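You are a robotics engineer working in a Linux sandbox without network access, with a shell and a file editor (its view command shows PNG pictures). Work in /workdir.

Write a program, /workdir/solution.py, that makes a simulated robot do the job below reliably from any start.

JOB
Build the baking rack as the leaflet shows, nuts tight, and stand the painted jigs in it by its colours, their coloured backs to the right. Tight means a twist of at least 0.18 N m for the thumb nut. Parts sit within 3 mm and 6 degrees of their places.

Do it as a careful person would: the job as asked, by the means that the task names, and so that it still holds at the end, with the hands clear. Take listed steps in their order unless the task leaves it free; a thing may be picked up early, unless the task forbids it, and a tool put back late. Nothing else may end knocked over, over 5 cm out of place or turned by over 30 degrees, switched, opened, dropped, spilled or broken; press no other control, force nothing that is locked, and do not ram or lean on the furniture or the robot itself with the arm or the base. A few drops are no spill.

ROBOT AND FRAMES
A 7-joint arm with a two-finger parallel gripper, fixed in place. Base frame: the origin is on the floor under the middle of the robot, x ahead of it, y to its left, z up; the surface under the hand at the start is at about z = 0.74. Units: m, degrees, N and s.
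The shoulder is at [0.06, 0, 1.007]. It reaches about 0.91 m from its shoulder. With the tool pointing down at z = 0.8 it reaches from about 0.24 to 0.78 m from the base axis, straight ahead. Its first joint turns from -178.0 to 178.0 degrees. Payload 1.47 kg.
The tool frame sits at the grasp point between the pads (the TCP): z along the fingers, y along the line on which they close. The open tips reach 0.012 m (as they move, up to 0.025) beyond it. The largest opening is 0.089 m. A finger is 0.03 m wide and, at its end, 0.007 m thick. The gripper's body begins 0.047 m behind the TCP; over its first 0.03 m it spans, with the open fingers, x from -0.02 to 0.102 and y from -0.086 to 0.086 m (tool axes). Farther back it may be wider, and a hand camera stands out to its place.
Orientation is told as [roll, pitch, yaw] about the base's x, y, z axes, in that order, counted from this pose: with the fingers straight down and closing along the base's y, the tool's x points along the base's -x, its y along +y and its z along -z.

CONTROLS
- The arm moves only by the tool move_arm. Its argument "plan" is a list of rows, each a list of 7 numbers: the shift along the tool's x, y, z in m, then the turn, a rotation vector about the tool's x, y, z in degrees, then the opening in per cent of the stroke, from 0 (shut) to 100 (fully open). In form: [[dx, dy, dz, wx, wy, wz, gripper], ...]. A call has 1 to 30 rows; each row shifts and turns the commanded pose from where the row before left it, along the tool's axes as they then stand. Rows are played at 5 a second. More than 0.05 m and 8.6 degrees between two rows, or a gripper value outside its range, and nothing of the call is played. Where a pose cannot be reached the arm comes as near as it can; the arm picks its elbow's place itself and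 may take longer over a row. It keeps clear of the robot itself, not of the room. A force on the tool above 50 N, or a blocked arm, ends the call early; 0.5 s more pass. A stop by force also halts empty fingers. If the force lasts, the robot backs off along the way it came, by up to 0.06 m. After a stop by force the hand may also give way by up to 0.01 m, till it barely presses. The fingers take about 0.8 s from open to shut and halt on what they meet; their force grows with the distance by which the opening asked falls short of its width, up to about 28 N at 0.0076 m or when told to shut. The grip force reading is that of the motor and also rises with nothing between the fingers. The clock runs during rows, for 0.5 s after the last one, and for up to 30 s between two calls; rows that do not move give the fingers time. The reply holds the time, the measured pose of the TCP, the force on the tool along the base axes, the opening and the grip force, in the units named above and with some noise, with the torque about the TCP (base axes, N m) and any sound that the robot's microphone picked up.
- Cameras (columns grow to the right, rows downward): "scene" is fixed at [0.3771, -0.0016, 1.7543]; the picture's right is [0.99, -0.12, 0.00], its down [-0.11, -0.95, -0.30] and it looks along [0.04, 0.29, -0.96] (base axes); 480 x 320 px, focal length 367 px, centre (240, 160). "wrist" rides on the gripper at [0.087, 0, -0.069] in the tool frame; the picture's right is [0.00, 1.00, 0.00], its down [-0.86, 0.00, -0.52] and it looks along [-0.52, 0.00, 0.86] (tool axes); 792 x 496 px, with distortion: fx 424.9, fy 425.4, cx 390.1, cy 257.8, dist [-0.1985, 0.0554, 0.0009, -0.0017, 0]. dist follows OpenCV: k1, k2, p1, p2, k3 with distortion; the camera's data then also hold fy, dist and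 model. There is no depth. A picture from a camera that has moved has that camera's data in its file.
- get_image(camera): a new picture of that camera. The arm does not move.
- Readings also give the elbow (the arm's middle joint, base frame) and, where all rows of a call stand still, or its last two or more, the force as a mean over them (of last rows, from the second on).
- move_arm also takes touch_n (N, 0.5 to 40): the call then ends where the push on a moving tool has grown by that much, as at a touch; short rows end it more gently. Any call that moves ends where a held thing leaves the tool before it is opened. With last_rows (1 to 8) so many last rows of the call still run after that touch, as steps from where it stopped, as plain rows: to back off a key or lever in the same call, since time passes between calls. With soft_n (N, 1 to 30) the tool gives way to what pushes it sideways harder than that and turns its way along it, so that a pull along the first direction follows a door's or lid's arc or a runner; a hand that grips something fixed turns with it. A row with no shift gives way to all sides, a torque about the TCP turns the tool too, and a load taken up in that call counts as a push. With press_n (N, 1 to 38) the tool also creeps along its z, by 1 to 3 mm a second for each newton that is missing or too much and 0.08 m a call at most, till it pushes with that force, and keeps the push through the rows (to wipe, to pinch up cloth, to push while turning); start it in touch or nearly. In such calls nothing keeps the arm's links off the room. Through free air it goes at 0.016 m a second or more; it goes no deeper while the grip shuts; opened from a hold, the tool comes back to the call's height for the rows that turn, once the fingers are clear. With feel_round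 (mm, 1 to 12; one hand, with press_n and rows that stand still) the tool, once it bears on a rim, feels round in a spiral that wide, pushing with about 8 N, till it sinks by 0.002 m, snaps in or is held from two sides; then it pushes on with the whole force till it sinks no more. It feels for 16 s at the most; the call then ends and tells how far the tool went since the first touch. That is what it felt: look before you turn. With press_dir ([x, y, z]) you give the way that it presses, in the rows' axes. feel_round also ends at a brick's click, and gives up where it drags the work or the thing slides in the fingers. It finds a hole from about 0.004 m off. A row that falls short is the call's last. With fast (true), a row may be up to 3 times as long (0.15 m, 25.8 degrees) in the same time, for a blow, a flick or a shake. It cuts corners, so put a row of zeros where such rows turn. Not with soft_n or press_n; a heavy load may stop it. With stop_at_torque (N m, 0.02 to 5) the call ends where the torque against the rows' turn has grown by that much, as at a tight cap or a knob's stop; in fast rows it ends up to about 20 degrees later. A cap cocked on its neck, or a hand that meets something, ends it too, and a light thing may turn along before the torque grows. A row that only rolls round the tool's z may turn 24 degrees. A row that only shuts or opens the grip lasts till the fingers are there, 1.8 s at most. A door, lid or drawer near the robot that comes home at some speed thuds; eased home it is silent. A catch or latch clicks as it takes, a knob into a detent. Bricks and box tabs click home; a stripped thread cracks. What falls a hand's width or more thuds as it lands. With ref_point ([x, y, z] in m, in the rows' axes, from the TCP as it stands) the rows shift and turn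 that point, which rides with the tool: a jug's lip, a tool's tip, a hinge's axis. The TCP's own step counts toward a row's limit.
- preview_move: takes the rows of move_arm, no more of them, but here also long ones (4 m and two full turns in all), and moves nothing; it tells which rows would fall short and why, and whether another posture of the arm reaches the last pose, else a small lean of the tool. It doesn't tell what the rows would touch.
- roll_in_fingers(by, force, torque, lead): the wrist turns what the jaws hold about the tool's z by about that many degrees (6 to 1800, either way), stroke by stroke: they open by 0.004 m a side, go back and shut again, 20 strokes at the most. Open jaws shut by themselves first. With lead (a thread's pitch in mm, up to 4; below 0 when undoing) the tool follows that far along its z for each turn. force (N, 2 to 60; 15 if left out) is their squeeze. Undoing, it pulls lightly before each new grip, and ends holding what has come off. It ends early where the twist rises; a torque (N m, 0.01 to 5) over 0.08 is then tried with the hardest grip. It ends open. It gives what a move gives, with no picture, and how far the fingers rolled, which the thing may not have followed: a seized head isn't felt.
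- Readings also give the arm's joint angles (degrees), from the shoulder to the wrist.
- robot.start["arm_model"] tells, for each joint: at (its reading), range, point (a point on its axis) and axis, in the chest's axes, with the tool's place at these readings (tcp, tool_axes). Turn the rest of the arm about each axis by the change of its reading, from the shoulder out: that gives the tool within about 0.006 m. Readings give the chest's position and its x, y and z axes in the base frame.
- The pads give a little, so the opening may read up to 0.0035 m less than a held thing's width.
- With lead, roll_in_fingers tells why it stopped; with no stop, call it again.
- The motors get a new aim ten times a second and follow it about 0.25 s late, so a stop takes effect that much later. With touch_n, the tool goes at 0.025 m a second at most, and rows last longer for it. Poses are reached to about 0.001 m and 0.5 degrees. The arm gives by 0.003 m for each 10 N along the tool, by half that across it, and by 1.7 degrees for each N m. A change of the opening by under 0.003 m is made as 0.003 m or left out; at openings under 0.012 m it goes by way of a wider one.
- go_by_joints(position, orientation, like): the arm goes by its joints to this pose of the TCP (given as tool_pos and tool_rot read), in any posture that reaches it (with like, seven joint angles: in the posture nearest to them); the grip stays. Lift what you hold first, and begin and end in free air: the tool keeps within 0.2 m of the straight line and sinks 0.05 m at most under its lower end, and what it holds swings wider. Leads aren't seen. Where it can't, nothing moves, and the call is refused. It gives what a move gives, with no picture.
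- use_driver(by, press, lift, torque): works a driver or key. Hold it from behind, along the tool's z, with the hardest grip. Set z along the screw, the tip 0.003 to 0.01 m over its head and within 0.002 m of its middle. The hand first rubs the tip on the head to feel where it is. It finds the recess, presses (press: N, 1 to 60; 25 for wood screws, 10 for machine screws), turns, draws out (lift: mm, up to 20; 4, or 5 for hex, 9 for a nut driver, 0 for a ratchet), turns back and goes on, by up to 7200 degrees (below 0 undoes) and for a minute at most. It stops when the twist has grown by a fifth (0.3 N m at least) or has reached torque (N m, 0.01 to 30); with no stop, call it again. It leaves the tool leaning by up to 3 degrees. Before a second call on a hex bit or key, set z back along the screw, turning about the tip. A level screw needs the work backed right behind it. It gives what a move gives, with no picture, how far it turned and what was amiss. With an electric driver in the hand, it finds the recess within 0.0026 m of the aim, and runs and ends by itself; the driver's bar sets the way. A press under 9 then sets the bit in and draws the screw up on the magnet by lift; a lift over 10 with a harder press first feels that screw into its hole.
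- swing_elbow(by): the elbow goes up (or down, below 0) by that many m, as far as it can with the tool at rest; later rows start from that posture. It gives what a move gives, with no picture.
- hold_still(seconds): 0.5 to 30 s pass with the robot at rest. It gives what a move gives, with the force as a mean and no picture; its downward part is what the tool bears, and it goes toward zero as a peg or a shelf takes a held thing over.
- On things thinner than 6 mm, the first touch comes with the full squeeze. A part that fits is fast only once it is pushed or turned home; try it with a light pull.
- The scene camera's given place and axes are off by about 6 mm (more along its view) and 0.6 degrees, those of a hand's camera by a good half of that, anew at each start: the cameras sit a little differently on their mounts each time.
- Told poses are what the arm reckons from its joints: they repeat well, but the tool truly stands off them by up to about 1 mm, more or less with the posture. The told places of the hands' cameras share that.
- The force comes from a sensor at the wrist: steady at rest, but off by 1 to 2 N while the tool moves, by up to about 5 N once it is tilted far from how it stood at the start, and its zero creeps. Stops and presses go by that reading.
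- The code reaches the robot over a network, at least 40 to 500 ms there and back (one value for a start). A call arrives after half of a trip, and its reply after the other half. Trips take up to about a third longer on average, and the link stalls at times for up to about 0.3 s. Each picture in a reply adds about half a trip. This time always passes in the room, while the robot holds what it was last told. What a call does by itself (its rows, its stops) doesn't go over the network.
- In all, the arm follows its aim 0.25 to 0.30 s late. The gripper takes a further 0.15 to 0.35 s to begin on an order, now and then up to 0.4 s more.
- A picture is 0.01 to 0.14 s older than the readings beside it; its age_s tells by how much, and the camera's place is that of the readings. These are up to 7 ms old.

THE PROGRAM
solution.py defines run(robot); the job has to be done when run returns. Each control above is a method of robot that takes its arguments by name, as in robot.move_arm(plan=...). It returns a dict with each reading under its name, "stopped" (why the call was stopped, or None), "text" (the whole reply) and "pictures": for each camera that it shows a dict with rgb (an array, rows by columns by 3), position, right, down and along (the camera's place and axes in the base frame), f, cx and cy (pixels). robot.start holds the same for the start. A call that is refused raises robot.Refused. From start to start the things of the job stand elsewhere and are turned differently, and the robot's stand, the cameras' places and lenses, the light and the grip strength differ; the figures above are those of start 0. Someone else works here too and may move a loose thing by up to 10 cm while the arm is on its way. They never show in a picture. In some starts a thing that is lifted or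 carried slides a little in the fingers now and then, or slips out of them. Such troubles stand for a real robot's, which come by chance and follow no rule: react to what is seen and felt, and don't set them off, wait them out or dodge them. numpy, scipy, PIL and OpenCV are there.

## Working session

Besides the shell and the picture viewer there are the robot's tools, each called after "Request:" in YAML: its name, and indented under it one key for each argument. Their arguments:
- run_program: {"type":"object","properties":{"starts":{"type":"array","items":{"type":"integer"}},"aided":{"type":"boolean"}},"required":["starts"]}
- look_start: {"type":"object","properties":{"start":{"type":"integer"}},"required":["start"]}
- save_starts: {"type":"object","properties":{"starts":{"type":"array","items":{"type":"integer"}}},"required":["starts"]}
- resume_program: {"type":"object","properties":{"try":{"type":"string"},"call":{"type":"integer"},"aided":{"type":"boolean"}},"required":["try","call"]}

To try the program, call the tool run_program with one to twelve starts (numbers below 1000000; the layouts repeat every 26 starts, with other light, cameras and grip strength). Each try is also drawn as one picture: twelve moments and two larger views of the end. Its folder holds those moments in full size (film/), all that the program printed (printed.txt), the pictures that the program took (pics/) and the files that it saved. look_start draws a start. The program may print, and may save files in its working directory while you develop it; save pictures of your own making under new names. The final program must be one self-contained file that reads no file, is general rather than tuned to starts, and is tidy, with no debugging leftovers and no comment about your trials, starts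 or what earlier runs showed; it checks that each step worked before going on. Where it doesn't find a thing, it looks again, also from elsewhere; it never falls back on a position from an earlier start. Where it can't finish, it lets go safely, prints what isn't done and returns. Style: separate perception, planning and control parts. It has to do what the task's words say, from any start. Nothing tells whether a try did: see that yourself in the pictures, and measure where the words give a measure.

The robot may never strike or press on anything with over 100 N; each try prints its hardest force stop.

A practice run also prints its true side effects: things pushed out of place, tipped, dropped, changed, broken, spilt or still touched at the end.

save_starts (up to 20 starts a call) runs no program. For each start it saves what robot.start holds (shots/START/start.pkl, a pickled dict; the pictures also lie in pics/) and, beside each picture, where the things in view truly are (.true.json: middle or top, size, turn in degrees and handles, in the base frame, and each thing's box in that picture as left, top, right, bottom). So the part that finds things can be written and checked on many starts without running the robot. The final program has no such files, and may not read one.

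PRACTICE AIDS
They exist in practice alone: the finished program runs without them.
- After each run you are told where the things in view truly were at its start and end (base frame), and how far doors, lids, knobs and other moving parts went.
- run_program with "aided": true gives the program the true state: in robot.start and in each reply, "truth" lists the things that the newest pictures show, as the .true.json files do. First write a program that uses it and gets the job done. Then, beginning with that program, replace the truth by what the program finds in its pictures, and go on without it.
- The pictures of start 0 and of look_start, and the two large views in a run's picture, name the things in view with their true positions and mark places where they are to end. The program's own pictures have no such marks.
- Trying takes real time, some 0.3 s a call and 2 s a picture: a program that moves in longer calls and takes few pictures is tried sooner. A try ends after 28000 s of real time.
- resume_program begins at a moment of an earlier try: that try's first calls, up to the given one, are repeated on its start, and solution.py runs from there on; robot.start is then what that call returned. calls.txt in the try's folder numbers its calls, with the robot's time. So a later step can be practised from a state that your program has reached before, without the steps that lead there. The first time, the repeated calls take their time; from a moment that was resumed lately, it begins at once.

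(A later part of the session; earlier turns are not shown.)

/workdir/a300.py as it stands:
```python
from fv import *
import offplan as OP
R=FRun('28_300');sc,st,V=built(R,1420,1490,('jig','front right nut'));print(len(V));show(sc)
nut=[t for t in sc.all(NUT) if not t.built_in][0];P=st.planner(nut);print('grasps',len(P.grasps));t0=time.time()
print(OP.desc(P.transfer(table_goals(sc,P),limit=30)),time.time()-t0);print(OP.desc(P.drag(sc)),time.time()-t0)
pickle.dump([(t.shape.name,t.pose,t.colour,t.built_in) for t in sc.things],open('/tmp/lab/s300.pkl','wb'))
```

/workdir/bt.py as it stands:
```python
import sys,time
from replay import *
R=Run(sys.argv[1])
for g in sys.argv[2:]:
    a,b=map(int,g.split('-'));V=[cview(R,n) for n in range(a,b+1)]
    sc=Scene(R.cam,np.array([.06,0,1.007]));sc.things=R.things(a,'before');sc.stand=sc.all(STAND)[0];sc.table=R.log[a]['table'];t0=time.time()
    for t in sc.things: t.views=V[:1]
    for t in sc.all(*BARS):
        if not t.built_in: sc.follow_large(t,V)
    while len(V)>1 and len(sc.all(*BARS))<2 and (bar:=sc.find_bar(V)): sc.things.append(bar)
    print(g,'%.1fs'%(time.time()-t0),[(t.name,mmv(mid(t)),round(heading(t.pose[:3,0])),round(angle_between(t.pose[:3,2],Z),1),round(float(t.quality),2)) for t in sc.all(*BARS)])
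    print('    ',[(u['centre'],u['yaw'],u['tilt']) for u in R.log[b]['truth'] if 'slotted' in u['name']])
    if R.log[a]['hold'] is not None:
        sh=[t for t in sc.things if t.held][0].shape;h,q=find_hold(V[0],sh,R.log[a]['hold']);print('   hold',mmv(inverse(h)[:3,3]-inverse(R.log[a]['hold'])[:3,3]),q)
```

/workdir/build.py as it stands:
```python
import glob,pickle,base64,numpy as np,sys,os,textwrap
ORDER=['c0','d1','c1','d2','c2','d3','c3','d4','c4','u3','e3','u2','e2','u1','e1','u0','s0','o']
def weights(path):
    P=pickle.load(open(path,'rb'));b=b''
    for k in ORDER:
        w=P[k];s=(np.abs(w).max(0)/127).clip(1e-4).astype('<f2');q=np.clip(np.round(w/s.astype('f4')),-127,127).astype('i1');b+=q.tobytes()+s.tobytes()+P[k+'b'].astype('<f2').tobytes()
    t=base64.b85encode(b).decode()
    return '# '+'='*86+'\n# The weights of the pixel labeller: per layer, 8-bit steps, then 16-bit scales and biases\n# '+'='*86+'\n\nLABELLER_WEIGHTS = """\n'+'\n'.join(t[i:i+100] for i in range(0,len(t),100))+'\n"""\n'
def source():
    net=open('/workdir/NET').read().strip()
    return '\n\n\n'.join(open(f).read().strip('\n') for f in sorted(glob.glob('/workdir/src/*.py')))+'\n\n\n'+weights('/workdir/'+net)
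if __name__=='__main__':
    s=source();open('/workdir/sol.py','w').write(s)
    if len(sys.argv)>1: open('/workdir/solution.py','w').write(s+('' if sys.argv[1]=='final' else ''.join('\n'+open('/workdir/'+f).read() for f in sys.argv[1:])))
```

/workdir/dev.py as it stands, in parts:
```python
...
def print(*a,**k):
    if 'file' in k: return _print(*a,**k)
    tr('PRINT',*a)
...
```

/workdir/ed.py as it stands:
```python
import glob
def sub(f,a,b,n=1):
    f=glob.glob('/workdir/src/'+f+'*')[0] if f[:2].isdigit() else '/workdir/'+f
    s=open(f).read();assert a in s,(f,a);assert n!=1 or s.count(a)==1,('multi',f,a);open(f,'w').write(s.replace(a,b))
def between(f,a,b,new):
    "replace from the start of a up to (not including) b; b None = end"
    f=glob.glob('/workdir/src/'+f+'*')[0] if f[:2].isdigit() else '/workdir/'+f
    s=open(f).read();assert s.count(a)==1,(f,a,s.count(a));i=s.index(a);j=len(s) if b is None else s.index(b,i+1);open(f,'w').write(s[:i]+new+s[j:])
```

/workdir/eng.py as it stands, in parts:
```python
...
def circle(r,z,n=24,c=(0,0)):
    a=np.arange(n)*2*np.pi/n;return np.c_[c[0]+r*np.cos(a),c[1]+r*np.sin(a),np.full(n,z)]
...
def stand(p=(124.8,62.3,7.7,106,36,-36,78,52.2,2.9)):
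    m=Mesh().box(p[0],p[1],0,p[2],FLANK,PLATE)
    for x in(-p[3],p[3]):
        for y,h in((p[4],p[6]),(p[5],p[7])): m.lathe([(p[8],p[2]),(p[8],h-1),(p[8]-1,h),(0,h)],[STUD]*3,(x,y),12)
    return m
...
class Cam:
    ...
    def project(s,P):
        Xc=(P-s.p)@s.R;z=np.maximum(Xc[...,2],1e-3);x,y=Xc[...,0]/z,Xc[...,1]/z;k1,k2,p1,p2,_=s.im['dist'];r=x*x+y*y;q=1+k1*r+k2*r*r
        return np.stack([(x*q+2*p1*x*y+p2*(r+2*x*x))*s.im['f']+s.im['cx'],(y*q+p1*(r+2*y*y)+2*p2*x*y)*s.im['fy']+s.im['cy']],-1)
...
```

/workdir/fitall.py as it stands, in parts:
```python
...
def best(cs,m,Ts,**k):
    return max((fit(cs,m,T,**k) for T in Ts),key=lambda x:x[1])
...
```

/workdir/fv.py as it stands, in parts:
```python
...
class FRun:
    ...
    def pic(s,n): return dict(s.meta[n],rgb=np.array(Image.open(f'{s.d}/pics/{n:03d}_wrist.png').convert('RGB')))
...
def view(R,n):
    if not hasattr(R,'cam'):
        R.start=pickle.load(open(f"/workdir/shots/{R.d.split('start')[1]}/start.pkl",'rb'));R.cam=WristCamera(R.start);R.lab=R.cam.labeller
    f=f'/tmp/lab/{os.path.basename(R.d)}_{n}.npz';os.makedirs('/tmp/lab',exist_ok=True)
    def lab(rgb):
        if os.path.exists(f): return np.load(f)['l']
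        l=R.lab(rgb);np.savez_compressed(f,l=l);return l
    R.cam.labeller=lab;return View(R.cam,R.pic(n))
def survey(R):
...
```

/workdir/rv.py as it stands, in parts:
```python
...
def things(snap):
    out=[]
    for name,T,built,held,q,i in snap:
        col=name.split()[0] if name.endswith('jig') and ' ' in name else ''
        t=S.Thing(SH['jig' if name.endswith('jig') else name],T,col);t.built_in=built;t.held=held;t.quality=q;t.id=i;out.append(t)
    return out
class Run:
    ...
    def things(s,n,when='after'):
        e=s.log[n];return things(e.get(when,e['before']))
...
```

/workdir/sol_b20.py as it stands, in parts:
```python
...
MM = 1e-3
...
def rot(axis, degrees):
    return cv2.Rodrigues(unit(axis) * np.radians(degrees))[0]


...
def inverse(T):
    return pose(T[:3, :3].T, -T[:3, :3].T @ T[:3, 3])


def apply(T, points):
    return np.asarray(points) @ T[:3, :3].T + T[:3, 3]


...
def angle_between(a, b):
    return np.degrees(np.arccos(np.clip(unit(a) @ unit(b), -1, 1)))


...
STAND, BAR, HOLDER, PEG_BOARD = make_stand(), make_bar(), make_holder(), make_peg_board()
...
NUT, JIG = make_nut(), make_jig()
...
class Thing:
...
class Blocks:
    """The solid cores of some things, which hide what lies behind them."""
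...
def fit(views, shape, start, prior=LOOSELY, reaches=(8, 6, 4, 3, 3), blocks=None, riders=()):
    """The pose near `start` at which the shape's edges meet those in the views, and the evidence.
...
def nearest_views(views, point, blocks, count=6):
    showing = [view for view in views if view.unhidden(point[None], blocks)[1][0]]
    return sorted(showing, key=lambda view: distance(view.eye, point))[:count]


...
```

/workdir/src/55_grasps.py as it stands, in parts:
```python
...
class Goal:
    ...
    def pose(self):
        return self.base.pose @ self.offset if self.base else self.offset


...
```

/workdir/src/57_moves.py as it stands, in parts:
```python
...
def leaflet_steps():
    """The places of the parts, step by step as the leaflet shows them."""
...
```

View /workdir/crop.png

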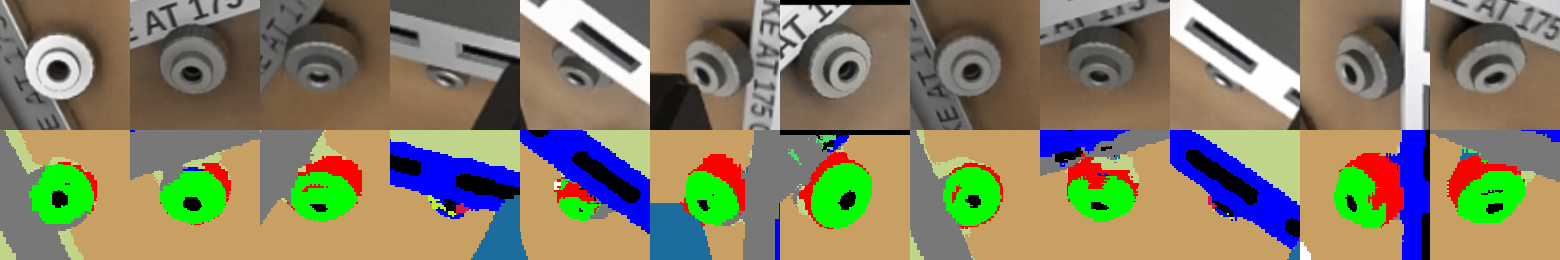

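```bash
cd /workdir; cat fv.py | head -50; cat paste.py; sed -n 1,245p src/40_search.py
```

```text
"""views of a run without a log"""
import glob,json,os,re,numpy as np,cv2
from PIL import Image
from sol import *
class FRun:
    def __init__(s,name):
        a,b=name.split('_');s.d=f'/workdir/runs/{int(a):03d}_start{b}'
        s.ids=sorted(int(os.path.basename(f).split('_')[0]) for f in glob.glob(s.d+'/pics/*_wrist.json'))
        s.meta={n:json.load(open(f'{s.d}/pics/{n:03d}_wrist.json')) for n in s.ids}
        s.calls=[l.split() for l in open(s.d+'/calls.txt') if l[0].isdigit()]
        s.t=dict(zip(s.ids[1:],[float(c[1]) for c in s.calls if c[3]=='get_image']))
    def pic(s,n): return dict(s.meta[n],rgb=np.array(Image.open(f'{s.d}/pics/{n:03d}_wrist.png').convert('RGB')))
    def px(s,n,p):
        m=s.meta[n];d=np.array(p)-m['position'];q=np.array([m['right'],m['down'],m['along']])@d
        if q[2]<.02: return None
        u=q[:2]/q[2];r=u@u
        if r>1.4: return None
        u=u*(1+m['dist'][0]*r+m['dist'][1]*r*r)*m['f']+(m['cx'],m['cy'])
        return (u,np.linalg.norm(d)) if 10<u[0]<780 and 10<u[1]<486 else None
    def crops(s,p,t0=0,t1=1e9,count=12,half=.05,far=.33,size=260,cols=6,out='crop.png'):
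        L=[n for n in s.ids[1:] if t0<=s.t[n]<=t1 and (x:=s.px(n,p)) and x[1]<far];L=[L[int(k)] for k in np.linspace(0,len(L)-1,min(count,len(L)))];T=[]
        for n in L:
            u,d=s.px(n,p);k=size/2/(half/d*425);im=cv2.warpAffine(s.pic(n)['rgb'],np.array([[k,0,size/2-k*u[0]],[0,k,size/2-k*u[1]]]),(size,size),flags=cv2.INTER_CUBIC)
            cv2.putText(im,f'{n} {s.t[n]:.0f}s',(3,14),0,.5,(255,0,0),1);T.append(im)
        T+=[0*T[0]]*(-len(T)%cols);cv2.imwrite(out,np.vstack([np.hstack(T[k:k+cols]) for k in range(0,len(T),cols)])[...,::-1]);return L
    def sheet(s,L,cols=4,w=396,out='crop.png'):
        T=[]
        for n in L:
            im=cv2.resize(s.pic(n)['rgb'],(w,w*496//792),interpolation=cv2.INTER_AREA);cv2.putText(im,f'{n} {s.t[n]:.0f}s',(3,14),0,.5,(255,0,0),1);T.append(im)
        T+=[0*T[0]]*(-len(T)%cols);cv2.imwrite(out,np.vstack([np.hstack(T[k:k+cols]) for k in range(0,len(T),cols)])[...,::-1])
import pickle,hashlib,time,sol
def view(R,n):
    if not hasattr(R,'cam'):
        R.start=pickle.load(open(f"/workdir/shots/{R.d.split('start')[1]}/start.pkl",'rb'));R.cam=WristCamera(R.start);R.lab=R.cam.labeller
    f=f'/tmp/lab/{os.path.basename(R.d)}_{n}.npz';os.makedirs('/tmp/lab',exist_ok=True)
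    def lab(rgb):
        if os.path.exists(f): return np.load(f)['l']
        l=R.lab(rgb);np.savez_compressed(f,l=l);return l
    R.cam.labeller=lab;return View(R.cam,R.pic(n))
def survey(R):
    V=[view(R,n) for n in R.ids[1:19]];f=f'/tmp/lab/{os.path.basename(R.d)}_survey.pkl';kin=Kinematics(R.start);sc=Scene(R.cam,kin.shoulder)
    if os.path.exists(f):
        R.cam.correction,sc.table,T,m=pickle.load(open(f,'rb'));SH={s.name:s for s in vars(sol).values() if isinstance(s,Shape)}
        sc.things=[Thing(SH[a],b,c,V[:1],q) for a,b,c,q in T];sc.stand=sc.all(STAND)[0];sc.table_map=PlanMap.__new__(PlanMap);sc.table_map.origin,sc.table_map.values=m
    else:
        o=R.start['pictures']['scene'];eye,al=np.array(o['position']),np.array(o['along']);aim=eye+al*(.74-eye[2])/al[2]
        calibrate(R.cam,V[:2],[],(30,20,12,6,3));assert sc.find_stand(V[:2],aim,.27);sc.find_furniture(V[:6]);sc.find_furniture(V)
        pickle.dump((R.cam.correction,sc.table,[(t.shape.name,t.pose,t.colour,t.quality) for t in sc.things],(sc.table_map.origin,sc.table_map.values)),open(f,'wb'))
    return sc,kin
def built(R,t0,t1,skip=()):
"""nuts in any pose, drawn or cut out of pictures, pasted into training pictures"""
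import numpy as np,cv2,glob,pickle,os
f4=np.float32
def un(v): return v/np.linalg.norm(v,axis=-1,keepdims=True)
def drawn(r):
    s=np.exp(r.uniform(np.log(1.15),np.log(3.6)));n=int(31*s)+6;g=(np.arange(2*n)-n+.5)/2/s
    c=r.uniform(-1,.75);a=r.uniform(0,6.283);z=np.array([np.cos(a)*np.sqrt(1-c*c),np.sin(a)*np.sqrt(1-c*c),c]);x=un(np.cross(z,r.normal(size=3)));R=np.array([x,np.cross(z,x),z])
    O=np.dstack([*np.meshgrid(g,g),np.full((2*n,2*n),30.)])@R.T;d=-R[:,2];A=d[0]**2+d[1]**2+1e-9;B=O[...,0]*d[0]+O[...,1]*d[1];C=O[...,0]**2+O[...,1]**2
    T=np.full(B.shape,99.);N=np.zeros(O.shape);L=np.full(B.shape,255,'u1');K=np.ones(B.shape)
    for rad,z0,z1,side in((12.4,-2.1,7.4,12),(7,-7.4,-2.1,COLLAR)):
        D=B*B-A*(C-rad*rad);t=(-B-np.sqrt(np.maximum(D,0)))/A;P=O+t[...,None]*d;m=(D>0)&(P[...,2]>z0)&(P[...,2]<z1)&(t<T)
        th=np.arctan2(P[...,1],P[...,0]);th=th+(rad>10)*r.uniform(0,.22)*np.sin(36*th);T[m]=t[m];N[m]=np.dstack([np.cos(th),np.sin(th),0*th])[m];L[m]=side;K[m]=r.uniform(.55,1)
        zz=z1 if d[2]<0 else z0;t=(zz-O[...,2])/d[2];P=O+t[...,None]*d;q=np.hypot(P[...,0],P[...,1]);m=(q<rad)&(t<T)
        T[m]=t[m];N[m]=(0,0,-np.sign(d[2]));L[m]=13;K[m]=1
        rim=m&((q>rad-.5)|(q<3.6));N[rim]=un(N[rim]+.7*np.dstack([P[...,0]/q,P[...,1]/q,0*q])[rim]*np.sign(q[rim]-5)[:,None])
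        if rad>10 and zz<0: K[m]*=1-r.uniform(0,.35)*np.exp(-np.maximum(q[m]-7,0)/1.3)
        h=m&(q<2.9);L[h]=8;K[h]=r.uniform(.05,.2)+r.uniform(0,.6)*np.clip((P[h][:,:2]@d[:2])/2.9/np.sqrt(A),0,1)*min(1,2*np.sqrt(A))
    N=N@R;up=un(np.array([0,0,1])+r.normal(size=3)*[.45,.45,0]);l=un(up+r.normal(size=3)*.4);hv=un(l+[0,0,1]);face=np.sign(c)*z
    lum=lambda N:.45+.5*np.maximum(N@l,0)+sp*np.maximum(N@hv,0)**k
    sp=r.uniform(0,1.3);k=r.uniform(6,40);v=lum(N)*K*r.uniform(85,175);refl=2*N[...,2:]*N-[0,0,1]
    tint=np.clip(-(refl@up),0,1)[...,None]*r.uniform(0,1)*np.array([.15,-.03,-.3]);im=np.minimum(v[...,None]*(1+tint)*np.array([1,1,r.uniform(.92,1.02)]),255)
    al=(L!=255).astype(f4);dn=lambda x:cv2.resize(x.astype(f4),(n,n),interpolation=cv2.INTER_AREA)
    sg=r.uniform(.45,.9);im,al=cv2.GaussianBlur(dn(im*al[...,None]),(0,0),sg),cv2.GaussianBlur(dn(al),(0,0),sg);lab=L[::2,::2].copy();lab[(al<.5)]=255;lab[(al>=.5)&(lab==255)]=12
    return im+al[...,None]*r.normal(size=(n,n,1))*r.uniform(0,2),al,lab
COLLAR=13
CUTS=pickle.load(open('cuts.pkl','rb')) if os.path.exists('cuts.pkl') else []
def cut(r):
    im,lab=CUTS[r.integers(len(CUTS))];k=r.integers(4);im,lab=np.rot90(im,k).astype(f4),np.rot90(lab,k).copy();al=cv2.GaussianBlur((lab!=255).astype(f4),(0,0),.55)
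    return im*al[...,None]*r.uniform(.85,1.15),al,lab
def paste(rgb,lab,r,count=7):
    rgb,lab=rgb.astype(f4),lab.copy();w=np.zeros(256);w[[4,5,6,7,1,2,3]]=(3,1,2,4,.25,.4,.05);sub=lab[::4,::4];p=np.cumsum(w[sub].ravel());at=[]
    for _ in range(count*2 if p[-1]>0 else 0):
        im,al,L=drawn(r) if r.random()<.65 or not CUTS else cut(r);n=len(al);i=np.searchsorted(p,r.random()*p[-1]);c=np.array([i%sub.shape[1],i//sub.shape[1]])*4+r.integers(-n//3,n//3+1,2);x,y=c-n//2
        if min(x,y)<12 or x+n>780 or y+n>484 or np.isin(lab[y:y+n,x:x+n],(12,13)).any() or len(at)>=count: continue
        a=np.s_[y:y+n,x:x+n];front=np.isin(lab[a],(21,6) if r.random()<.3 else (21,));vis=1-cv2.GaussianBlur(front.astype(f4),(0,0),.6)
        if (al*vis).sum()<.45*al.sum(): continue
        b=np.s_[y-12:y+n+12,x-12:x+n+12];sh=np.roll(cv2.GaussianBlur(np.pad(al,12),(0,0),min(5,n*r.uniform(.03,.09))),r.integers(-4,5,2),(0,1));rgb[b]*=(1-r.uniform(0,.5)*sh)[...,None]
        rgb[a]=rgb[a]*(1-al*vis)[...,None]+im*vis[...,None];m=(L!=255)&~front;lab[a][m]=L[m];at.append(c)
    return rgb.clip(0,255).astype('u1'),lab,np.array(at)
if __name__=='__main__':
    r=np.random.default_rng(0);F=glob.glob('data/j*.npz');C=[]
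    for f in ([] if CUTS else r.choice(F,1500,False)):
        d=np.load(f);lab=d['lab'];m=np.isin(lab,(12,13)).astype('u1');rgb=None
        for ct in cv2.findContours(m,cv2.RETR_EXTERNAL,cv2.CHAIN_APPROX_NONE)[0]:
            x,y,w,h=cv2.boundingRect(ct);n=max(w,h)+6;x,y=x+w//2-n//2,y+h//2-n//2;ar=cv2.contourArea(ct)
            if not(32<n<110) or min(x,y)<2 or x+n>790 or y+n>494 or min(w,h)<.7*max(w,h) or ar<.93*cv2.contourArea(cv2.convexHull(ct)) or np.isin(lab[y:y+n,x:x+n],(21,255,6,9)).any(): continue
            k=cv2.drawContours(np.zeros_like(m),[ct],0,1,-1)[y:y+n,x:x+n];rgb=d['rgb'] if rgb is None else rgb;C.append((rgb[y:y+n,x:x+n].copy(),np.where(k,lab[y:y+n,x:x+n],255).astype('u1')))
    if C: CUTS=C;pickle.dump(C,open('cuts.pkl','wb'))
    print(len(CUTS));T=[];import time;t0=time.time()
    for f in r.choice(F,6):
        d=np.load(f);T.append(paste(d['rgb'],d['lab'],r)[0])
    print(time.time()-t0);cv2.imwrite('crop.png',np.vstack([np.hstack(T[k:k+2]) for k in(0,2)])[...,::-1])
# ======================================================================================
# Perception: finding things
# ======================================================================================

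NOMINAL_TABLE_HEIGHT = 0.74
RESTING = trust((6 * MM, 6 * MM, 0.01 * MM), (0.01, 0.01, 10))


class PlanMap:
    """How far the views agree that a level plane shows some labels: from -1 (no) to 1 (yes)."""

    CELL = 4 * MM

    def __init__(self, views, labels, height, centre, radius, against=-1):
        steps = np.arange(-radius, radius, self.CELL)
        self.origin = np.array([centre[0] - radius, centre[1] - radius, height])
        points = self.origin + np.dstack([*np.meshgrid(steps + radius, steps + radius),
                                          np.zeros((len(steps),) * 2)])
        total = weights = 0
        for view in views:
            pixels, seen = view.unhidden(points)
            shown = view.label_at(pixels)
            seen &= shown & (labels | against) != 0
            total = total + seen * np.where(shown & labels, 1, -1)
            weights = weights + seen
        self.values = (total / (weights + 0.1)).astype(np.float32)

    def at(self, points):
        cells = np.clip(np.round((points - self.origin) / self.CELL).astype(int), 0, len(self.values) - 1)
        return self.values[cells[..., 1], cells[..., 0]]

    def take_rectangle(self, length, width):
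        """The pose and score of the best rectangle of that size, which then leaves the map."""
        size, best = len(self.values), (-np.inf,)
        inner = tuple(int(side / self.CELL / 2) * 2 + 1 for side in (length, width))
        outer = (inner[0] + 4, inner[1] + 4)
        for yaw in np.arange(0, 180, 3.0):
            turn = cv2.getRotationMatrix2D((size / 2, size / 2), yaw, 1)
            turned = cv2.warpAffine(self.values, turn, (size, size))
            inside, both = (cv2.boxFilter(turned, -1, box, normalize=False) for box in (inner, outer))
            scores = inside / np.prod(inner) - 0.3 * (both - inside) / (np.prod(outer) - np.prod(inner))
            _, score, _, at = cv2.minMaxLoc(scores)
            if score > best[0]:
                best = score, yaw, cv2.invertAffineTransform(turn) @ (*at, 1)
        score, yaw, at = best
        corners = cv2.boxPoints((tuple(at), inner, yaw))
        cv2.fillConvexPoly(self.values, np.round(corners).astype(np.int32), -0.5)
        return flat_pose(*(self.origin + self.CELL * np.append(at, 0)), yaw), score


# The labels, height, length and width of the top by which a large thing is found.
TOPS = {STAND: (PLATE | STUD, 0.008, 0.25, 0.125), BAR: (BAR_TOP | HOLE, 0.028, 0.236, 0.018),
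        HOLDER: (HOLDER_TOP | HOLE, 0.03, 0.22, 0.086), PEG_BOARD: (WOOD, 0.012, 0.229, 0.106),
        OTHER_BOARD: (WOOD, 0.012, 0.251, 0.128), LEAFLET: (PAPER, 0.005, 0.42, 0.04),
        FALLEN_BAR: (BRIGHT_METAL | PLATE, 0.018, 0.19, 0.028)}


def find_large(views, shape, table, centre, radius, tries=2):
    """The places of this shape on the table within `radius` of `centre`, the likeliest first."""
    labels, height, length, width = TOPS[shape]
    against = TABLE | FLOOR | PAPER if labels == WOOD else -1     # the boards are crowded with things
    plan = PlanMap(views, labels, table + height, centre, radius + length / 2, against)
    found = []
    for _ in range(tries):
        top, score = plan.take_rectangle(length, width)
        if score < 0.2:
            break
        foot = shifted(top, -height * Z)
        turns = (0, 180) if shape in (STAND, LEAFLET, FALLEN_BAR) else (0,) if shape is BAR else (90,)
        lead = -0.02 * Y if shape is LEAFLET else np.zeros(3)
        fits = [fit(views, shape, foot @ pose(rot(Z, turn)) @ pose(p=lead), LEVEL, (16, 10, 6, 4, 3))
                for turn in turns]
        place, evidence = max(fits, key=lambda result: result[1].support)
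        if distance(place[:2, 3], centre[:2]) < radius:
            found.append((score + evidence.quality, Thing(shape, place, views=views[:1], quality=evidence.quality)))
    return [thing for _, thing in sorted(found, key=lambda pair: -pair[0])]


def match_faces(views, shape, turns, places, blocks):
    """For many poses at once: how much of the surface falls on pixels with its labels."""
    points = np.einsum("nij,kj->nki", turns, shape.marks) + places[:, None]
    normals = np.einsum("nij,kj->nki", turns, shape.mark_normals)
    scores = np.zeros(len(turns))
    for view in views:
        if view.unhidden(places[:1], blocks)[1][0]:
            pixels, seen = view.project(points)
            labels = view.label_at(pixels)
            worth = np.select([labels & shape.mark_labels != 0, labels & (shape.body | FINGER) != 0],
                              [1, 0.1], -1)
            facing = np.maximum(normals @ unit(view.eye - places[0]), 0)
            scores += (worth * facing * seen).sum(axis=1)
    return scores


def free_fits(views, shape, point, blocks):
    """The best fits, turned any way, of a small part of which only a point within it is known."""
    rng = np.random.default_rng(0)
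    anchor = JIG_HEAD if shape is JIG else np.zeros(3)
    turns = Rotation.random(700 if shape is JIG else 250, rng).as_matrix()
    anchors = np.tile(point, (len(turns), 1))
    if shape is LONG_SPACER:
        anchors[1:] += turns[1:, :, 2] * rng.uniform(-0.02, 0.02, (len(turns) - 1, 1))
    for spread in (1, 0.7, 0.45, 0.3, 0):
        scores = match_faces(views[:4], shape, turns, anchors - turns @ anchor, blocks)
        best = []
        for k in np.argsort(-scores)[:200]:
            axes = slice(None) if shape is JIG else slice(2, 3)
            if all(np.abs(turns[k] - turns[j])[:, axes].max() > 0.25 for j in best):
                best.append(k)
            if len(best) == 8:
                break
        if spread:
            jitter = rng.normal(size=(len(best), 40, 6)) * spread
            jitter[:, 0] = 0
            anchors = (anchors[best, None] + 3.5 * MM * jitter[..., :3]).reshape(-1, 3)
            turns = (Rotation.from_rotvec(0.25 * jitter[..., 3:].reshape(-1, 3)).as_matrix()
                     @ np.repeat(turns[best], 40, axis=0))
    return [fit(views, shape, pose(turns[k], anchors[k] - turns[k] @ anchor), blocks=blocks) for k in best[:3]]


def resting_fits(views, shape, point, blocks, ground):
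    """The best fits of a small part that rests near the point on a level top at this height."""
    anchor = JIG_HEAD if shape is JIG else np.zeros(3)
    steps = np.linspace(-1, 1, 5) * (0.02 if shape is LONG_SPACER else 0.007)
    spots = point + np.array([(x, y, 0) for x in steps for y in steps])
    starts = []
    for turn in resting_turns(shape) + JIG_ON_ITS_BACK * (shape is JIG):
        turns = np.array([rot(Z, yaw) @ turn for yaw in range(0, 360, 360 if abs(turn[2, 2]) > 0.99 else 15)])
        turns, places = np.repeat(turns, len(spots), axis=0), (spots - (turns @ anchor)[:, None]).reshape(-1, 3)
        places[:, 2] = ground - (shape.corners @ turn[2]).min()
        scores = match_faces(views[:4], shape, turns, places, blocks)
        starts.append(pose(turns[scores.argmax()], places[scores.argmax()]))
    prior = trust((6 * MM, 6 * MM, 0.1 * MM), (1, 1, 10)) if shape is JIG else RESTING
    return [fit(views, shape, start, prior, (14, 9, 6, 4, 3, 3), blocks) for start in starts]


def nearest_views(views, point, blocks, count=6):
    """Views that show the point from near by, and from different sides."""
    left, chosen = [view for view in views if view.unhidden(point[None], blocks)[1][0]], []

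    def cost(view):
        apart = min((angle_between(view.eye - point, other.eye - point) for other in chosen), default=25)
        return distance(view.eye, point) + 0.008 * max(0, 25 - apart)

    while left and len(chosen) < count:
        left.sort(key=cost)
        chosen.append(left.pop(0))
    return chosen


def give_depth(views, point):
    """Whether the views see the point from sides that differ enough to tell how far away it is."""
    return any(angle_between(first.eye - point, second.eye - point) > 15
               for first, second in itertools.combinations(views, 2))


def jig_colour(views, place):
    points = apply(place, JIG.marks[JIG.mark_labels == PAINT])
    labels = np.concatenate([view.label_at(view.project(points)[0]) for view in views])
    return max(COLOURS, key=lambda name: np.count_nonzero(labels == COLOURS[name]))


def share_showing(labels, views, part, blocks):
    """The share of the part's visible surface at whose place the views show one of the labels."""
    points, normals = apply(part.pose, part.shape.marks), part.shape.mark_normals @ part.pose[:3, :3].T
    showing = total = 0
    for view in views:
        pixels, seen = view.unhidden(points, blocks)
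        seen &= normals @ unit(view.eye - part.centre) > 0.3
        showing += np.count_nonzero(view.label_at(pixels[seen]) & labels)
        total += np.count_nonzero(seen)
    return showing / (total + 5)


def cover(mask, view, thing):
    """Marks the pixels that a small part accounts for."""
    pixels, seen = view.project(apply(thing.pose, thing.shape.points[::2]))
    if seen.any():
        hull = cv2.convexHull(np.round(pixels).astype(np.int32))
        cv2.fillConvexPoly(mask, hull, 1)
        cv2.polylines(mask, [hull], True, 1, 5)


KINDS = ((BRASS | BRASS_END, (LONG_SPACER, SHORT_SPACER)), (KNURL | NUT_TOP, (NUT,)),
         (PAINT | BELLY | EYE, (JIG,)))


def unexplained(view, labels, things):
    """Per pixel: 1 where it shows the labels, -1 where not, 0 where a known small part is."""
    known = np.zeros(view.labels.shape[1:], np.uint8)
    for thing in things:
        if thing.shape in SMALL_PARTS:
            cover(known, view, thing)
    region = cv2.morphologyEx(view.region(labels), cv2.MORPH_CLOSE, np.ones((9, 9), np.uint8))
    return np.where(known, 0, 2 * region.astype(np.int8) - 1).astype(np.int8)


def blob_rays(view, votes, table):
    """Points at all likely heights on the rays through the unexplained blobs of one view."""
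    solid = cv2.morphologyEx((votes > 0).astype(np.uint8), cv2.MORPH_OPEN, np.ones((5, 5), np.uint8))
    _, _, stats, centroids = cv2.connectedComponentsWithStats(solid)
    heights = table + np.arange(0.005, 0.115, 0.003)
    rays = [view.pose[:3, :3] @ view.camera.ray(centroid)
            for centroid, area in zip(centroids[1:], stats[1:, cv2.CC_STAT_AREA]) if area > 60]
    return [view.eye + ray * ((heights - view.eye[2]) / ray[2])[:, None] for ray in rays if ray[2] < 0]


def discover(views, things, wanted, table, allowed, identify):
    """The parts of the wanted shapes that are not yet among `things`.

    `allowed` tests their places, and `identify` gives the part that best fits at a point."""
    blocks = Blocks(thing for thing in things if thing.shape not in SMALL_PARTS)
    found = []
    for labels, shapes in KINDS:
        refuted = []
        for _ in range(30 if set(shapes) & set(wanted) else 0):
            votes = [unexplained(view, labels, things + found) for view in views]
            rays = [ray for view, vote in zip(views, votes) for ray in blob_rays(view, vote, table)]
            if not rays:
                break
            points = np.vstack(rays)
            ayes = noes = 0
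            for view, vote in zip(views, votes):
                pixels, seen = view.unhidden(points, blocks)
                soft = cv2.blur(vote.astype(np.float32), (13, 13))
                value = seen * cv2.remap(soft, pixels[None].astype(np.float32), None, 0)[0]
                ayes, noes = ayes + np.maximum(value, 0), noes + np.maximum(-value, 0)
            scores = np.where(allowed(points) & (ayes > 1.2), (ayes - 2 * noes) / (ayes + noes + 1), 0)
            for point in refuted:
                scores[np.linalg.norm(points - point, axis=1) < 0.015] = 0
            if scores.max() < 0.15:
                break
            point = points[scores.argmax()]
            near = nearest_views(views, point, blocks)
            thing = identify(shapes, point, near, blocks)
            apart = all(distance(thing.centre, other.centre) > 0.008 for other in things + found
                        if other.shape in SMALL_PARTS)
            filled = give_depth(near, point) and share_showing(thing.shape.body, near, thing, blocks) > 0.8
            if thing.quality > GOOD_FIT - 0.17 * filled and apart:
                found.append(thing)
            else:
                refuted.append(point)
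    return found
```

```bash
cd /workdir; grep -n -B2 -A14 "^NUT\b\|^def nut" src/20_shapes.py | head -70; sed -n 120,240p src/35_views.py; grep -n -A28 "def identify" src/45_scene.py
```

```text
303-OTHER_BOARD, LEAFLET, OPEN_FINGERS = make_other_board(), make_leaflet(), make_open_fingers()
304-LONG_SPACER, SHORT_SPACER = make_spacer("long spacer", 50), make_spacer("short spacer", 24)
305:NUT, JIG, FALLEN_BAR = Nut(), make_jig(), make_fallen_bar()
306-BARS = (BAR, FALLEN_BAR)
307-SMALL_PARTS = (LONG_SPACER, SHORT_SPACER, NUT, JIG)
308-GOOD_FIT = 0.35                                   # the least quality of a fit that counts as found
309-
310-
311-def resting_turns(shape):
312-    """The ways in which a small part can come to rest on a level top."""
313-    if shape is JIG:
314-        return [rot(X, side * 93) @ rot(Z, -side * spin) for side in (1, -1) for spin in (0, FACET_ANGLE)]
315-    return [rot(X, tilt) for tilt in ((0, 46, 90, 180) if shape is NUT else (0, 90))]
316-
317-
318-@dataclass(eq=False)
319-class Thing:
class Evidence:
    """How the edges in the pictures bear on a pose."""
    normal: np.ndarray = field(default_factory=lambda: np.zeros((6, 6)))    # of least squares
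    pull: np.ndarray = field(default_factory=lambda: np.zeros(6))
    seen: float = 0                               # edge samples in plain view
    support: float = 0                            # those that were found, less those refuted

    def __add__(self, other):
        return Evidence(self.normal + other.normal, self.pull + other.pull, self.seen + other.seen,
                        self.support + other.support)

    @property
    def quality(self):
        return self.support / (self.seen + 5)


def gather_evidence(view, shape, place, reach, blocks=None, pivot=None):
    """Looks for each edge of the shape up to `reach` pixels to either side of its place."""
    pivot = place[:3, 3] if pivot is None else pivot
    points, tangents, inward, labels = shape.outline(apply(inverse(place), view.eye), place[2, :3])
    points, tangents, inward = apply(place, points), tangents @ place[:3, :3].T, inward @ place[:3, :3].T
    if shape is OPEN_FINGERS:
        pixels, seen = view.project(points)
    else:
        pixels, seen = view.unhidden(points, blocks)
    if not seen.any():
        return Evidence()
    points, pixels, labels = points[seen], pixels[seen], labels[seen]
    nudges = np.stack([tangents[seen], inward[seen], *np.tile(np.eye(3)[:, None], (1, len(points), 1))])
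    moves = (view.project(points + 1e-5 * nudges)[0] - pixels) / 1e-5
    outward = unit(moves[0] @ np.array([[0, 1], [-1, 0]]))
    outward *= np.where((outward * moves[1]).sum(axis=1) > 0, -1, 1)[:, None]

    steps = np.arange(-reach - 2, reach + 3)
    bloom = OUTLINE_BLOOM * (labels == shape.body) * (shape in SMALL_PARTS)
    line = pixels[:, None] + outward[:, None] * (steps + bloom[:, None])[..., None]
    belief = view.belief(labels[:, None], line)
    signal = np.where((labels == WIRE)[:, None], 3 * np.gradient(belief, axis=1), 2 * belief - 1)
    before, after = signal[:, 1:-2], signal[:, 2:-1]
    strength = np.minimum(np.maximum(before, signal[:, :-3]), -np.minimum(after, signal[:, 3:]))
    crossing = (before > 0) & (after <= 0) & (strength > 0.2)
    if shape is not OPEN_FINGERS:
        crossing &= view.label_at(line[:, 3:]) != FINGER
    offsets = np.where(crossing, steps[1:-2] + before / np.maximum(before - after, 1e-6), 1e3)
    nearest = np.arange(len(points)), np.abs(offsets).argmin(axis=1)
    offset, strength = offsets[nearest], np.clip(strength[nearest], 0, 1) * crossing[nearest]

    slope = (moves[2:] * outward).sum(axis=2).T
    jacobian = np.hstack([slope, np.cross(points - pivot, slope)])
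    weight = 0.2 * strength / (1 + (3 * offset / reach) ** 2) ** 2
    found = np.abs(offset) < np.maximum(1.3, 0.6 * MM * np.linalg.norm(slope, axis=1))
    refuted = ~found & (belief[:, reach] < 0.5) & (labels != WIRE)
    return Evidence(jacobian.T @ (jacobian * weight[:, None]), jacobian.T @ (weight * offset),
                    len(points), found.sum() - 0.5 * refuted.sum())


def trust(shift, turn, axes=np.eye(3)):
    """The weight of a belief about a pose that is good to these spreads along and about the axes."""
    spreads = np.concatenate([np.broadcast_to(shift, 3), np.radians(np.broadcast_to(turn, 3))])
    both = np.kron(np.eye(2), axes)
    return both @ np.diag(spreads ** -2.0) @ both.T


def offset_between(place, origin):
    return np.concatenate([place[:3, 3] - origin[:3, 3], rotvec(place[:3, :3] @ origin[:3, :3].T)])


def stepped(place, step):
    return pose(twist(step)[:3, :3] @ place[:3, :3], place[:3, 3] + step[:3])


LOOSELY = trust(8 * MM, 20)
SAME_HEIGHT = trust((8 * MM, 8 * MM, 0.3 * MM), (2, 2, 20))
LEVEL = trust((15 * MM, 15 * MM, 1.5 * MM), (0.2, 0.2, 10))


def fit(views, shape, start, prior=LOOSELY, reaches=(8, 6, 4, 3, 3), blocks=None, riders=()):
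    """The pose near `start` at which the shape's edges meet those in the views, and the evidence.

    `riders` are further shapes that move with it, each with its pose in the frame of the first."""
    place, evidence = start, Evidence()
    for reach in reaches:
        evidence = sum((gather_evidence(view, member, place @ offset, reach, blocks, place[:3, 3])
                        for view in views for member, offset in ((shape, np.eye(4)), *riders)), Evidence())
        pull = evidence.pull - prior @ offset_between(place, start)
        place = stepped(place, np.linalg.solve(evidence.normal + prior, pull))
    return place, evidence


def calibrate(camera, views, things, reaches):
    """Finds how the camera truly sits on the hand, from the open fingers and from large things."""
    starts, size = [thing.pose for thing in things], 6 + 6 * len(things)
    mount_prior = trust(10 * MM, 0.6 if things else 0.01)
    for reach in reaches:
        normal, pull = np.zeros((size, size)), np.zeros(size)
        normal[:6, :6] = mount_prior
        pull[:6] = -mount_prior @ offset_between(camera.correction, np.eye(4))
        for view in views:
            sights = [(OPEN_FINGERS, view.tool, 0)]
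            sights += [(thing.shape, thing.pose, 6 + 6 * k) for k, thing in enumerate(things)]
            for shape, place, column in sights:
                evidence = gather_evidence(view, shape, place, reach)
                axes = view.told[:3, :3]
                effect = np.zeros((6, size))      # on the thing's place as the camera sees it
                effect[:, :6] = -np.kron(np.eye(2), axes)
                effect[:3, 3:6] = -np.cross(axes.T, place[:3, 3] - view.eye).T
                if column:
                    effect[:, column:column + 6] = np.eye(6)
                share = 1 if column else 1 / len(views)
                normal += share * effect.T @ evidence.normal @ effect
                pull += share * effect.T @ evidence.pull
        for k, (thing, start) in enumerate(zip(things, starts)):
            span = slice(6 + 6 * k, 12 + 6 * k)
            normal[span, span] += LEVEL
            pull[span] -= LEVEL @ offset_between(thing.pose, start)
        step = np.linalg.solve(normal, pull).reshape(-1, 6)
        camera.correction = stepped(camera.correction, step[0])
        for thing, own in zip(things, step[1:]):
            thing.pose = stepped(thing.pose, own)


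138:    def identify(self, shapes, point, views, blocks, instead_of=None):
139-        """The part of one of the shapes that best explains what the views show at the point."""
140-        options = []
141-        for shape in shapes:
142-            likely = resting_fits(views, shape, point, blocks, self.ground_under(point))
143-            likely += [fit(views, shape, seat, trust(2 * MM, 5), blocks=blocks) for seat in self.seats()
144-                       if shape is JIG and distance(apply(seat, JIG_HEAD), point) < 0.018]
145-            for bonus, fits in ((0.05, likely), (0, free_fits(views, shape, point, blocks))):
146-                for place, evidence in fits:
147-                    part = Thing(shape, place, "", views, evidence.quality)
148-                    options.append((evidence.support + evidence.seen * (bonus - self.oddness(part, instead_of)), part))
149-        part = max(options, key=lambda option: option[0])[1]
150-        part.colour = jig_colour(views, part.pose) if part.shape is JIG else ""
151-        return part
152-
153-    def oddness(self, part, instead_of):
154-        """What it takes off the quality of a fit that it is sunk into the ground or hangs in the air."""
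155-        skin, gap = part.skin, self.clearance(part) / MM
156-        if gap < 0:
157-            return 0 if part.shape is JIG and part.pose[2, 2] > 0.9 else np.clip(0.1 * (-gap - 1.5), 0, 0.4)
158-        if gap > 2:
159-            others = np.vstack([thing.skin for thing in self.others(part, instead_of)])
160-            others = others[(np.linalg.norm(others - part.centre, axis=1) < 0.07) & (others[:, 2] < skin[:, 2].max())]
161-            if KDTree(skin).query(others, distance_upper_bound=3 * MM)[0].min(initial=np.inf) == np.inf:
162-                return min(0.3, 0.08 * (gap - 2))
163-        return 0
164-
165-    def move_large(self, thing, place):
166-        """Moves a large thing, and with the stand all that is built onto it."""
```

```bash
cd /workdir; cat > a300c.py <<'E'
from fv import *
R=FRun('28_300');sc,kin=survey(R);steps=leaflet_steps();sc.things=[t for t in sc.things if t.shape is not BAR]
for p in itertools.chain(*steps):
    if not any(k in p.name for k in ('jig','front right nut')): p.part=Thing(p.shape,sc.stand.pose@p.pose,p.colour);p.part.built_in=True;sc.things.append(p.part)
c=np.array((.543,.157,.752));L=[n for n in R.ids[1:] if 1385<R.t[n]<1600 and (x:=R.px(n,c)) and x[1]<.36]
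print(sc.table,apply(inverse(sc.stand.pose),c),[ (t.name,t.quality) for t in sc.things][:5])
V=[view(R,n) for n in L if 1420<R.t[n]<1490];B=Blocks(sc.things);near=nearest_views(V,c,B);F=[]
for tilt in(180,160,140):
  for yaw in range(0,360,90):
    p,e=fit(near,NUT,pose(rot(Z,yaw)@rot(X,tilt),c+(0,0,-.002)),blocks=B);F.append((e.quality,p));print(tilt,yaw,((p[:3,3]-c)*1e3).round(1),round(angle_between(p[:3,2],Z)),'q%.2f seen %d'%(e.quality,e.seen))
p=max(F,key=lambda x:x[0])[1];T=[]
PAL=np.random.default_rng(1).integers(0,255,(22,3)).astype('u1');PAL[12]=(255,0,0);PAL[13]=(0,255,0);PAL[8]=0;PAL[1]=(200,160,100);PAL[4]=(120,120,120);PAL[14]=(255,255,255);PAL[6]=(0,0,255);PAL[5]=(0,255,255)
for n in L:
    if not 1420<R.t[n]<1490: continue
    v=view(R,n)
    if not any(np.allclose(v.eye,w.eye) for w in near): continue
    u,d=R.px(n,c);k=130/(.025/d*425);M=np.array([[k,0,130-k*u[0]],[0,k,130-k*u[1]]]);a=cv2.warpAffine(R.pic(n)['rgb'],M,(260,260));b=cv2.warpAffine(PAL[v.labels[0]],M,(260,260),flags=0)
    px,_=v.project(apply(p,NUT.points))
    for q in px@M[:,:2].T+M[:,2]: cv2.circle(a,tuple(int(x) for x in q),1,(255,0,255),-1);cv2.circle(b,tuple(int(x) for x in q),1,(255,0,255),-1)
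    T.append(np.vstack([a,b]))
cv2.imwrite('crop.png',np.hstack(T)[...,::-1])
E
python a300c.py
```

```text
0.739374497896673 [ 0.00736571 -0.07598782  0.01266163] [('stand', np.float64(0.6290697674418605)), ('holder', np.float64(0.7241151611199155)), ('peg board', np.float64(0.42762339278307754)), ('other board', np.float64(0.3849734042553192)), ('leaflet', np.float64(0.6657777777777778))]
180 0 [ 1.   0.6 -0.9] 162 q0.53 seen 722
180 90 [ 1.   0.6 -0.9] 162 q0.53 seen 722
180 180 [ 1.   0.6 -0.9] 162 q0.53 seen 722
180 270 [ 1.   0.6 -0.9] 162 q0.53 seen 722
160 0 [ 1.3  1.  -1.5] 178 q0.19 seen 702
160 90 [ 1.   0.6 -1. ] 161 q0.53 seen 716
160 180 [ 1.   0.7 -0.9] 161 q0.52 seen 718
160 270 [ 1.4  1.  -1.1] 173 q0.20 seen 713
140 0 [ 1.2  2.1 -2.4] 152 q0.14 seen 705
140 90 [-0.5  1.2 -0.9] 144 q0.34 seen 404
140 180 [ 1.  -0.  -0.7] 148 q0.28 seen 382
140 270 [ 2.4  1.6 -1.4] 149 q0.22 seen 349
```

View /workdir/crop.png

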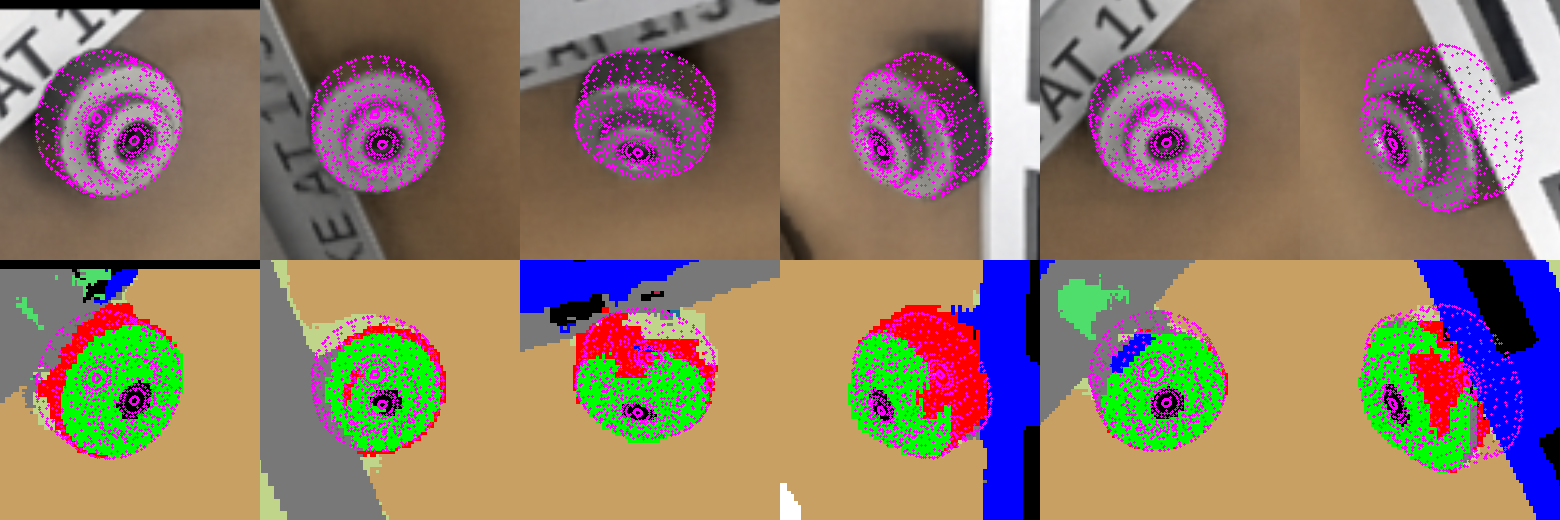

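```bash
cd /workdir; python - <<'E'
from ed import sub
sub('40','''    return [fit(views, shape, pose(turns[k], anchors[k] - turns[k] @ anchor), blocks=blocks) for k in best[:3]]
''','''    starts = [pose(turns[k], anchors[k] - turns[k] @ anchor) for k in best[:3]]
    if shape is NUT:                          # its two ends look much alike
        starts += [pose(rot(X, tilt), point - depth * MM * Z) for tilt in (0, 180) for depth in (-1, 2, 5)]
        starts += [start @ pose(rot(X, 180)) for start in starts[:3]]
    return [fit(views, shape, start, blocks=blocks) for start in starts]
''')
E
python build.py; (timeout 200 python bt.py 25_141 30-32 > bt.out 2>&1 &); timeout 150 python a300b.py | grep -v ^rest; timeout 100 python a300.py; cat bt.out
```

```text
[510, 513, 515, 521, 523, 525, 533, 535, 537, 547, 549, 558, 560, 562, 564, 570, 572, 574, 584, 586, 588, 594, 596, 598, 607, 609, 611, 621, 623]
3 3
free [ 1.7  0.7 -2.7] 68 q0.11 seen 191 odd 0.06
free [ 2.4  0.3 -2.7] 63 q0.21 seen 198 odd 0.03
free [ 0.   1.8 -6.7] 39 q0.28 seen 175 odd 0.28
free [ 1.1 -0.  -2.2] 16 q0.00 seen 366 odd 0.00
free [ 1.7 -0.1 -3.2] 18 q0.04 seen 365 odd 0.00
free [ 2.2  1.5 -5.9] 19 q0.21 seen 366 odd 0.10
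free [ 1.1  0.2 -1.2] 161 q0.42 seen 370 odd 0.00
free [ 1.1  0.2 -1.4] 160 q0.45 seen 372 odd 0.00
free [ 1.   0.2 -1.6] 161 q0.44 seen 370 odd 0.00
free [ 1.7 -0.  -4.1] 108 q0.15 seen 194 odd 0.38
free [ 1.5 -1.7 -2.3] 129 q0.24 seen 184 odd 0.22
free [ 2.2  0.  -3.5] 137 q0.17 seen 180 odd 0.31
[('nut', array([0.54406775, 0.15725124, 0.75055869]), np.float64(0.43466666666666665))]
11 6
free [ 1.3  1.4 -4.6] 28 q0.00 seen 689 odd 0.02
free [ 2.1  0.9 -3.2] 38 q0.12 seen 392 odd 0.00
free [ 0.1  1.4 -4.7] 45 q0.04 seen 412 odd 0.08
free [ 0.8  0.6 -1.6] 15 q0.09 seen 714 odd 0.01
free [ 0.9  0.7 -2.6] 11 q0.01 seen 718 odd 0.00
free [ 1.8  1.6 -5.4] 17 q0.24 seen 707 odd 0.04
free [ 1.   0.6 -0.7] 163 q0.50 seen 727 odd 0.00
free [ 1.   0.6 -0.9] 162 q0.53 seen 722 odd 0.00
free [ 1.   0.7 -1.1] 161 q0.52 seen 720 odd 0.00
free [ 0.9  0.7 -1.3] 161 q0.34 seen 711 odd 0.00
free [ 0.2  0.4 -1.1] 152 q0.21 seen 716 odd 0.00
free [-0.1  0.6 -0.9] 147 q0.35 seen 398 odd 0.00
[('nut', array([0.54352552, 0.15787372, 0.75023806]), np.float64(0.39600550964187325))]
21
stand [-0.0, 0.0, 0.0] tilt 0 q0.65 [ 0. -0.  1.]
holder [-210.0, -60.0, -0.0] tilt 0 q0.72 [ 0. -0.  1.]
peg board [211.0, -105.0, -1.0] tilt 0 q0.43 [0. 0. 1.]
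other board [425.0, -66.0, -1.0] tilt 0 q0.38 [0. 0. 1.]
leaflet [-1.0, 114.0, -2.0] tilt 0 q0.67 [-0. -0.  1.]
nut [7.0, -74.0, 11.0] tilt 162 q0.49 [-0.04  0.3  -0.95]
pink jig [54.0, -113.0, 6.0] tilt 91 q0.78 [-0.96  0.27 -0.02]
blue jig [-136.0, -166.0, 6.0] tilt 90 q0.71 [-0.14  0.99  0.  ]
blue jig [-203.0, -14.0, 66.0] tilt 7 q0.39 [-0.13 -0.    0.99]
bronze jig [-203.0, -106.0, 66.0] tilt 7 q0.40 [-0.13 -0.01  0.99]
green jig [-203.0, -60.0, 67.0] tilt 6 q0.46 [-0.1  -0.01  1.  ]
pink jig [-282.0, -168.0, 6.0] tilt 93 q0.64 [-0.19 -0.98 -0.06]
bronze jig [-268.0, -66.0, 6.0] tilt 93 q0.46 [ 0.19 -0.98 -0.05]
bronze jig [-247.0, -106.0, 67.0] tilt 7 q0.45 [-0.12 -0.01  0.99]
bronze jig [-266.0, 69.0, 6.0] tilt 91 q0.58 [-0.78 -0.63 -0.01]
green jig [-270.0, 23.0, 6.0] tilt 93 q0.64 [ 0.63  0.77 -0.05]
grasps 268
T18>18/11.9 1.2253921031951904
drag36,0/2.5 4.185751438140869
30-32 4.4s [('bar', [515.4, 305.8, 752.9], 137, np.float64(0.0), 0.95), ('fallen bar', [559.5, 385.8, 754.5], 136, np.float64(0.0), 0.37)]
     [([0.516, 0.307, 0.754], -43.0, 0), ([0.559, 0.388, 0.757], -44.0, 90)]
```

Request:
save_starts:
  starts: [302,303,304,305,306,307]

```text
shots/302: start.pkl, pics/000_scene.true.json, pics/000_wrist.true.json
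shots/303: start.pkl, pics/000_scene.true.json, pics/000_wrist.true.json
shots/304: start.pkl, pics/000_scene.true.json, pics/000_wrist.true.json
shots/305: start.pkl, pics/000_scene.true.json, pics/000_wrist.true.json
shots/306: start.pkl, pics/000_scene.true.json, pics/000_wrist.true.json
shots/307: start.pkl, pics/000_scene.true.json, pics/000_wrist.true.json
```

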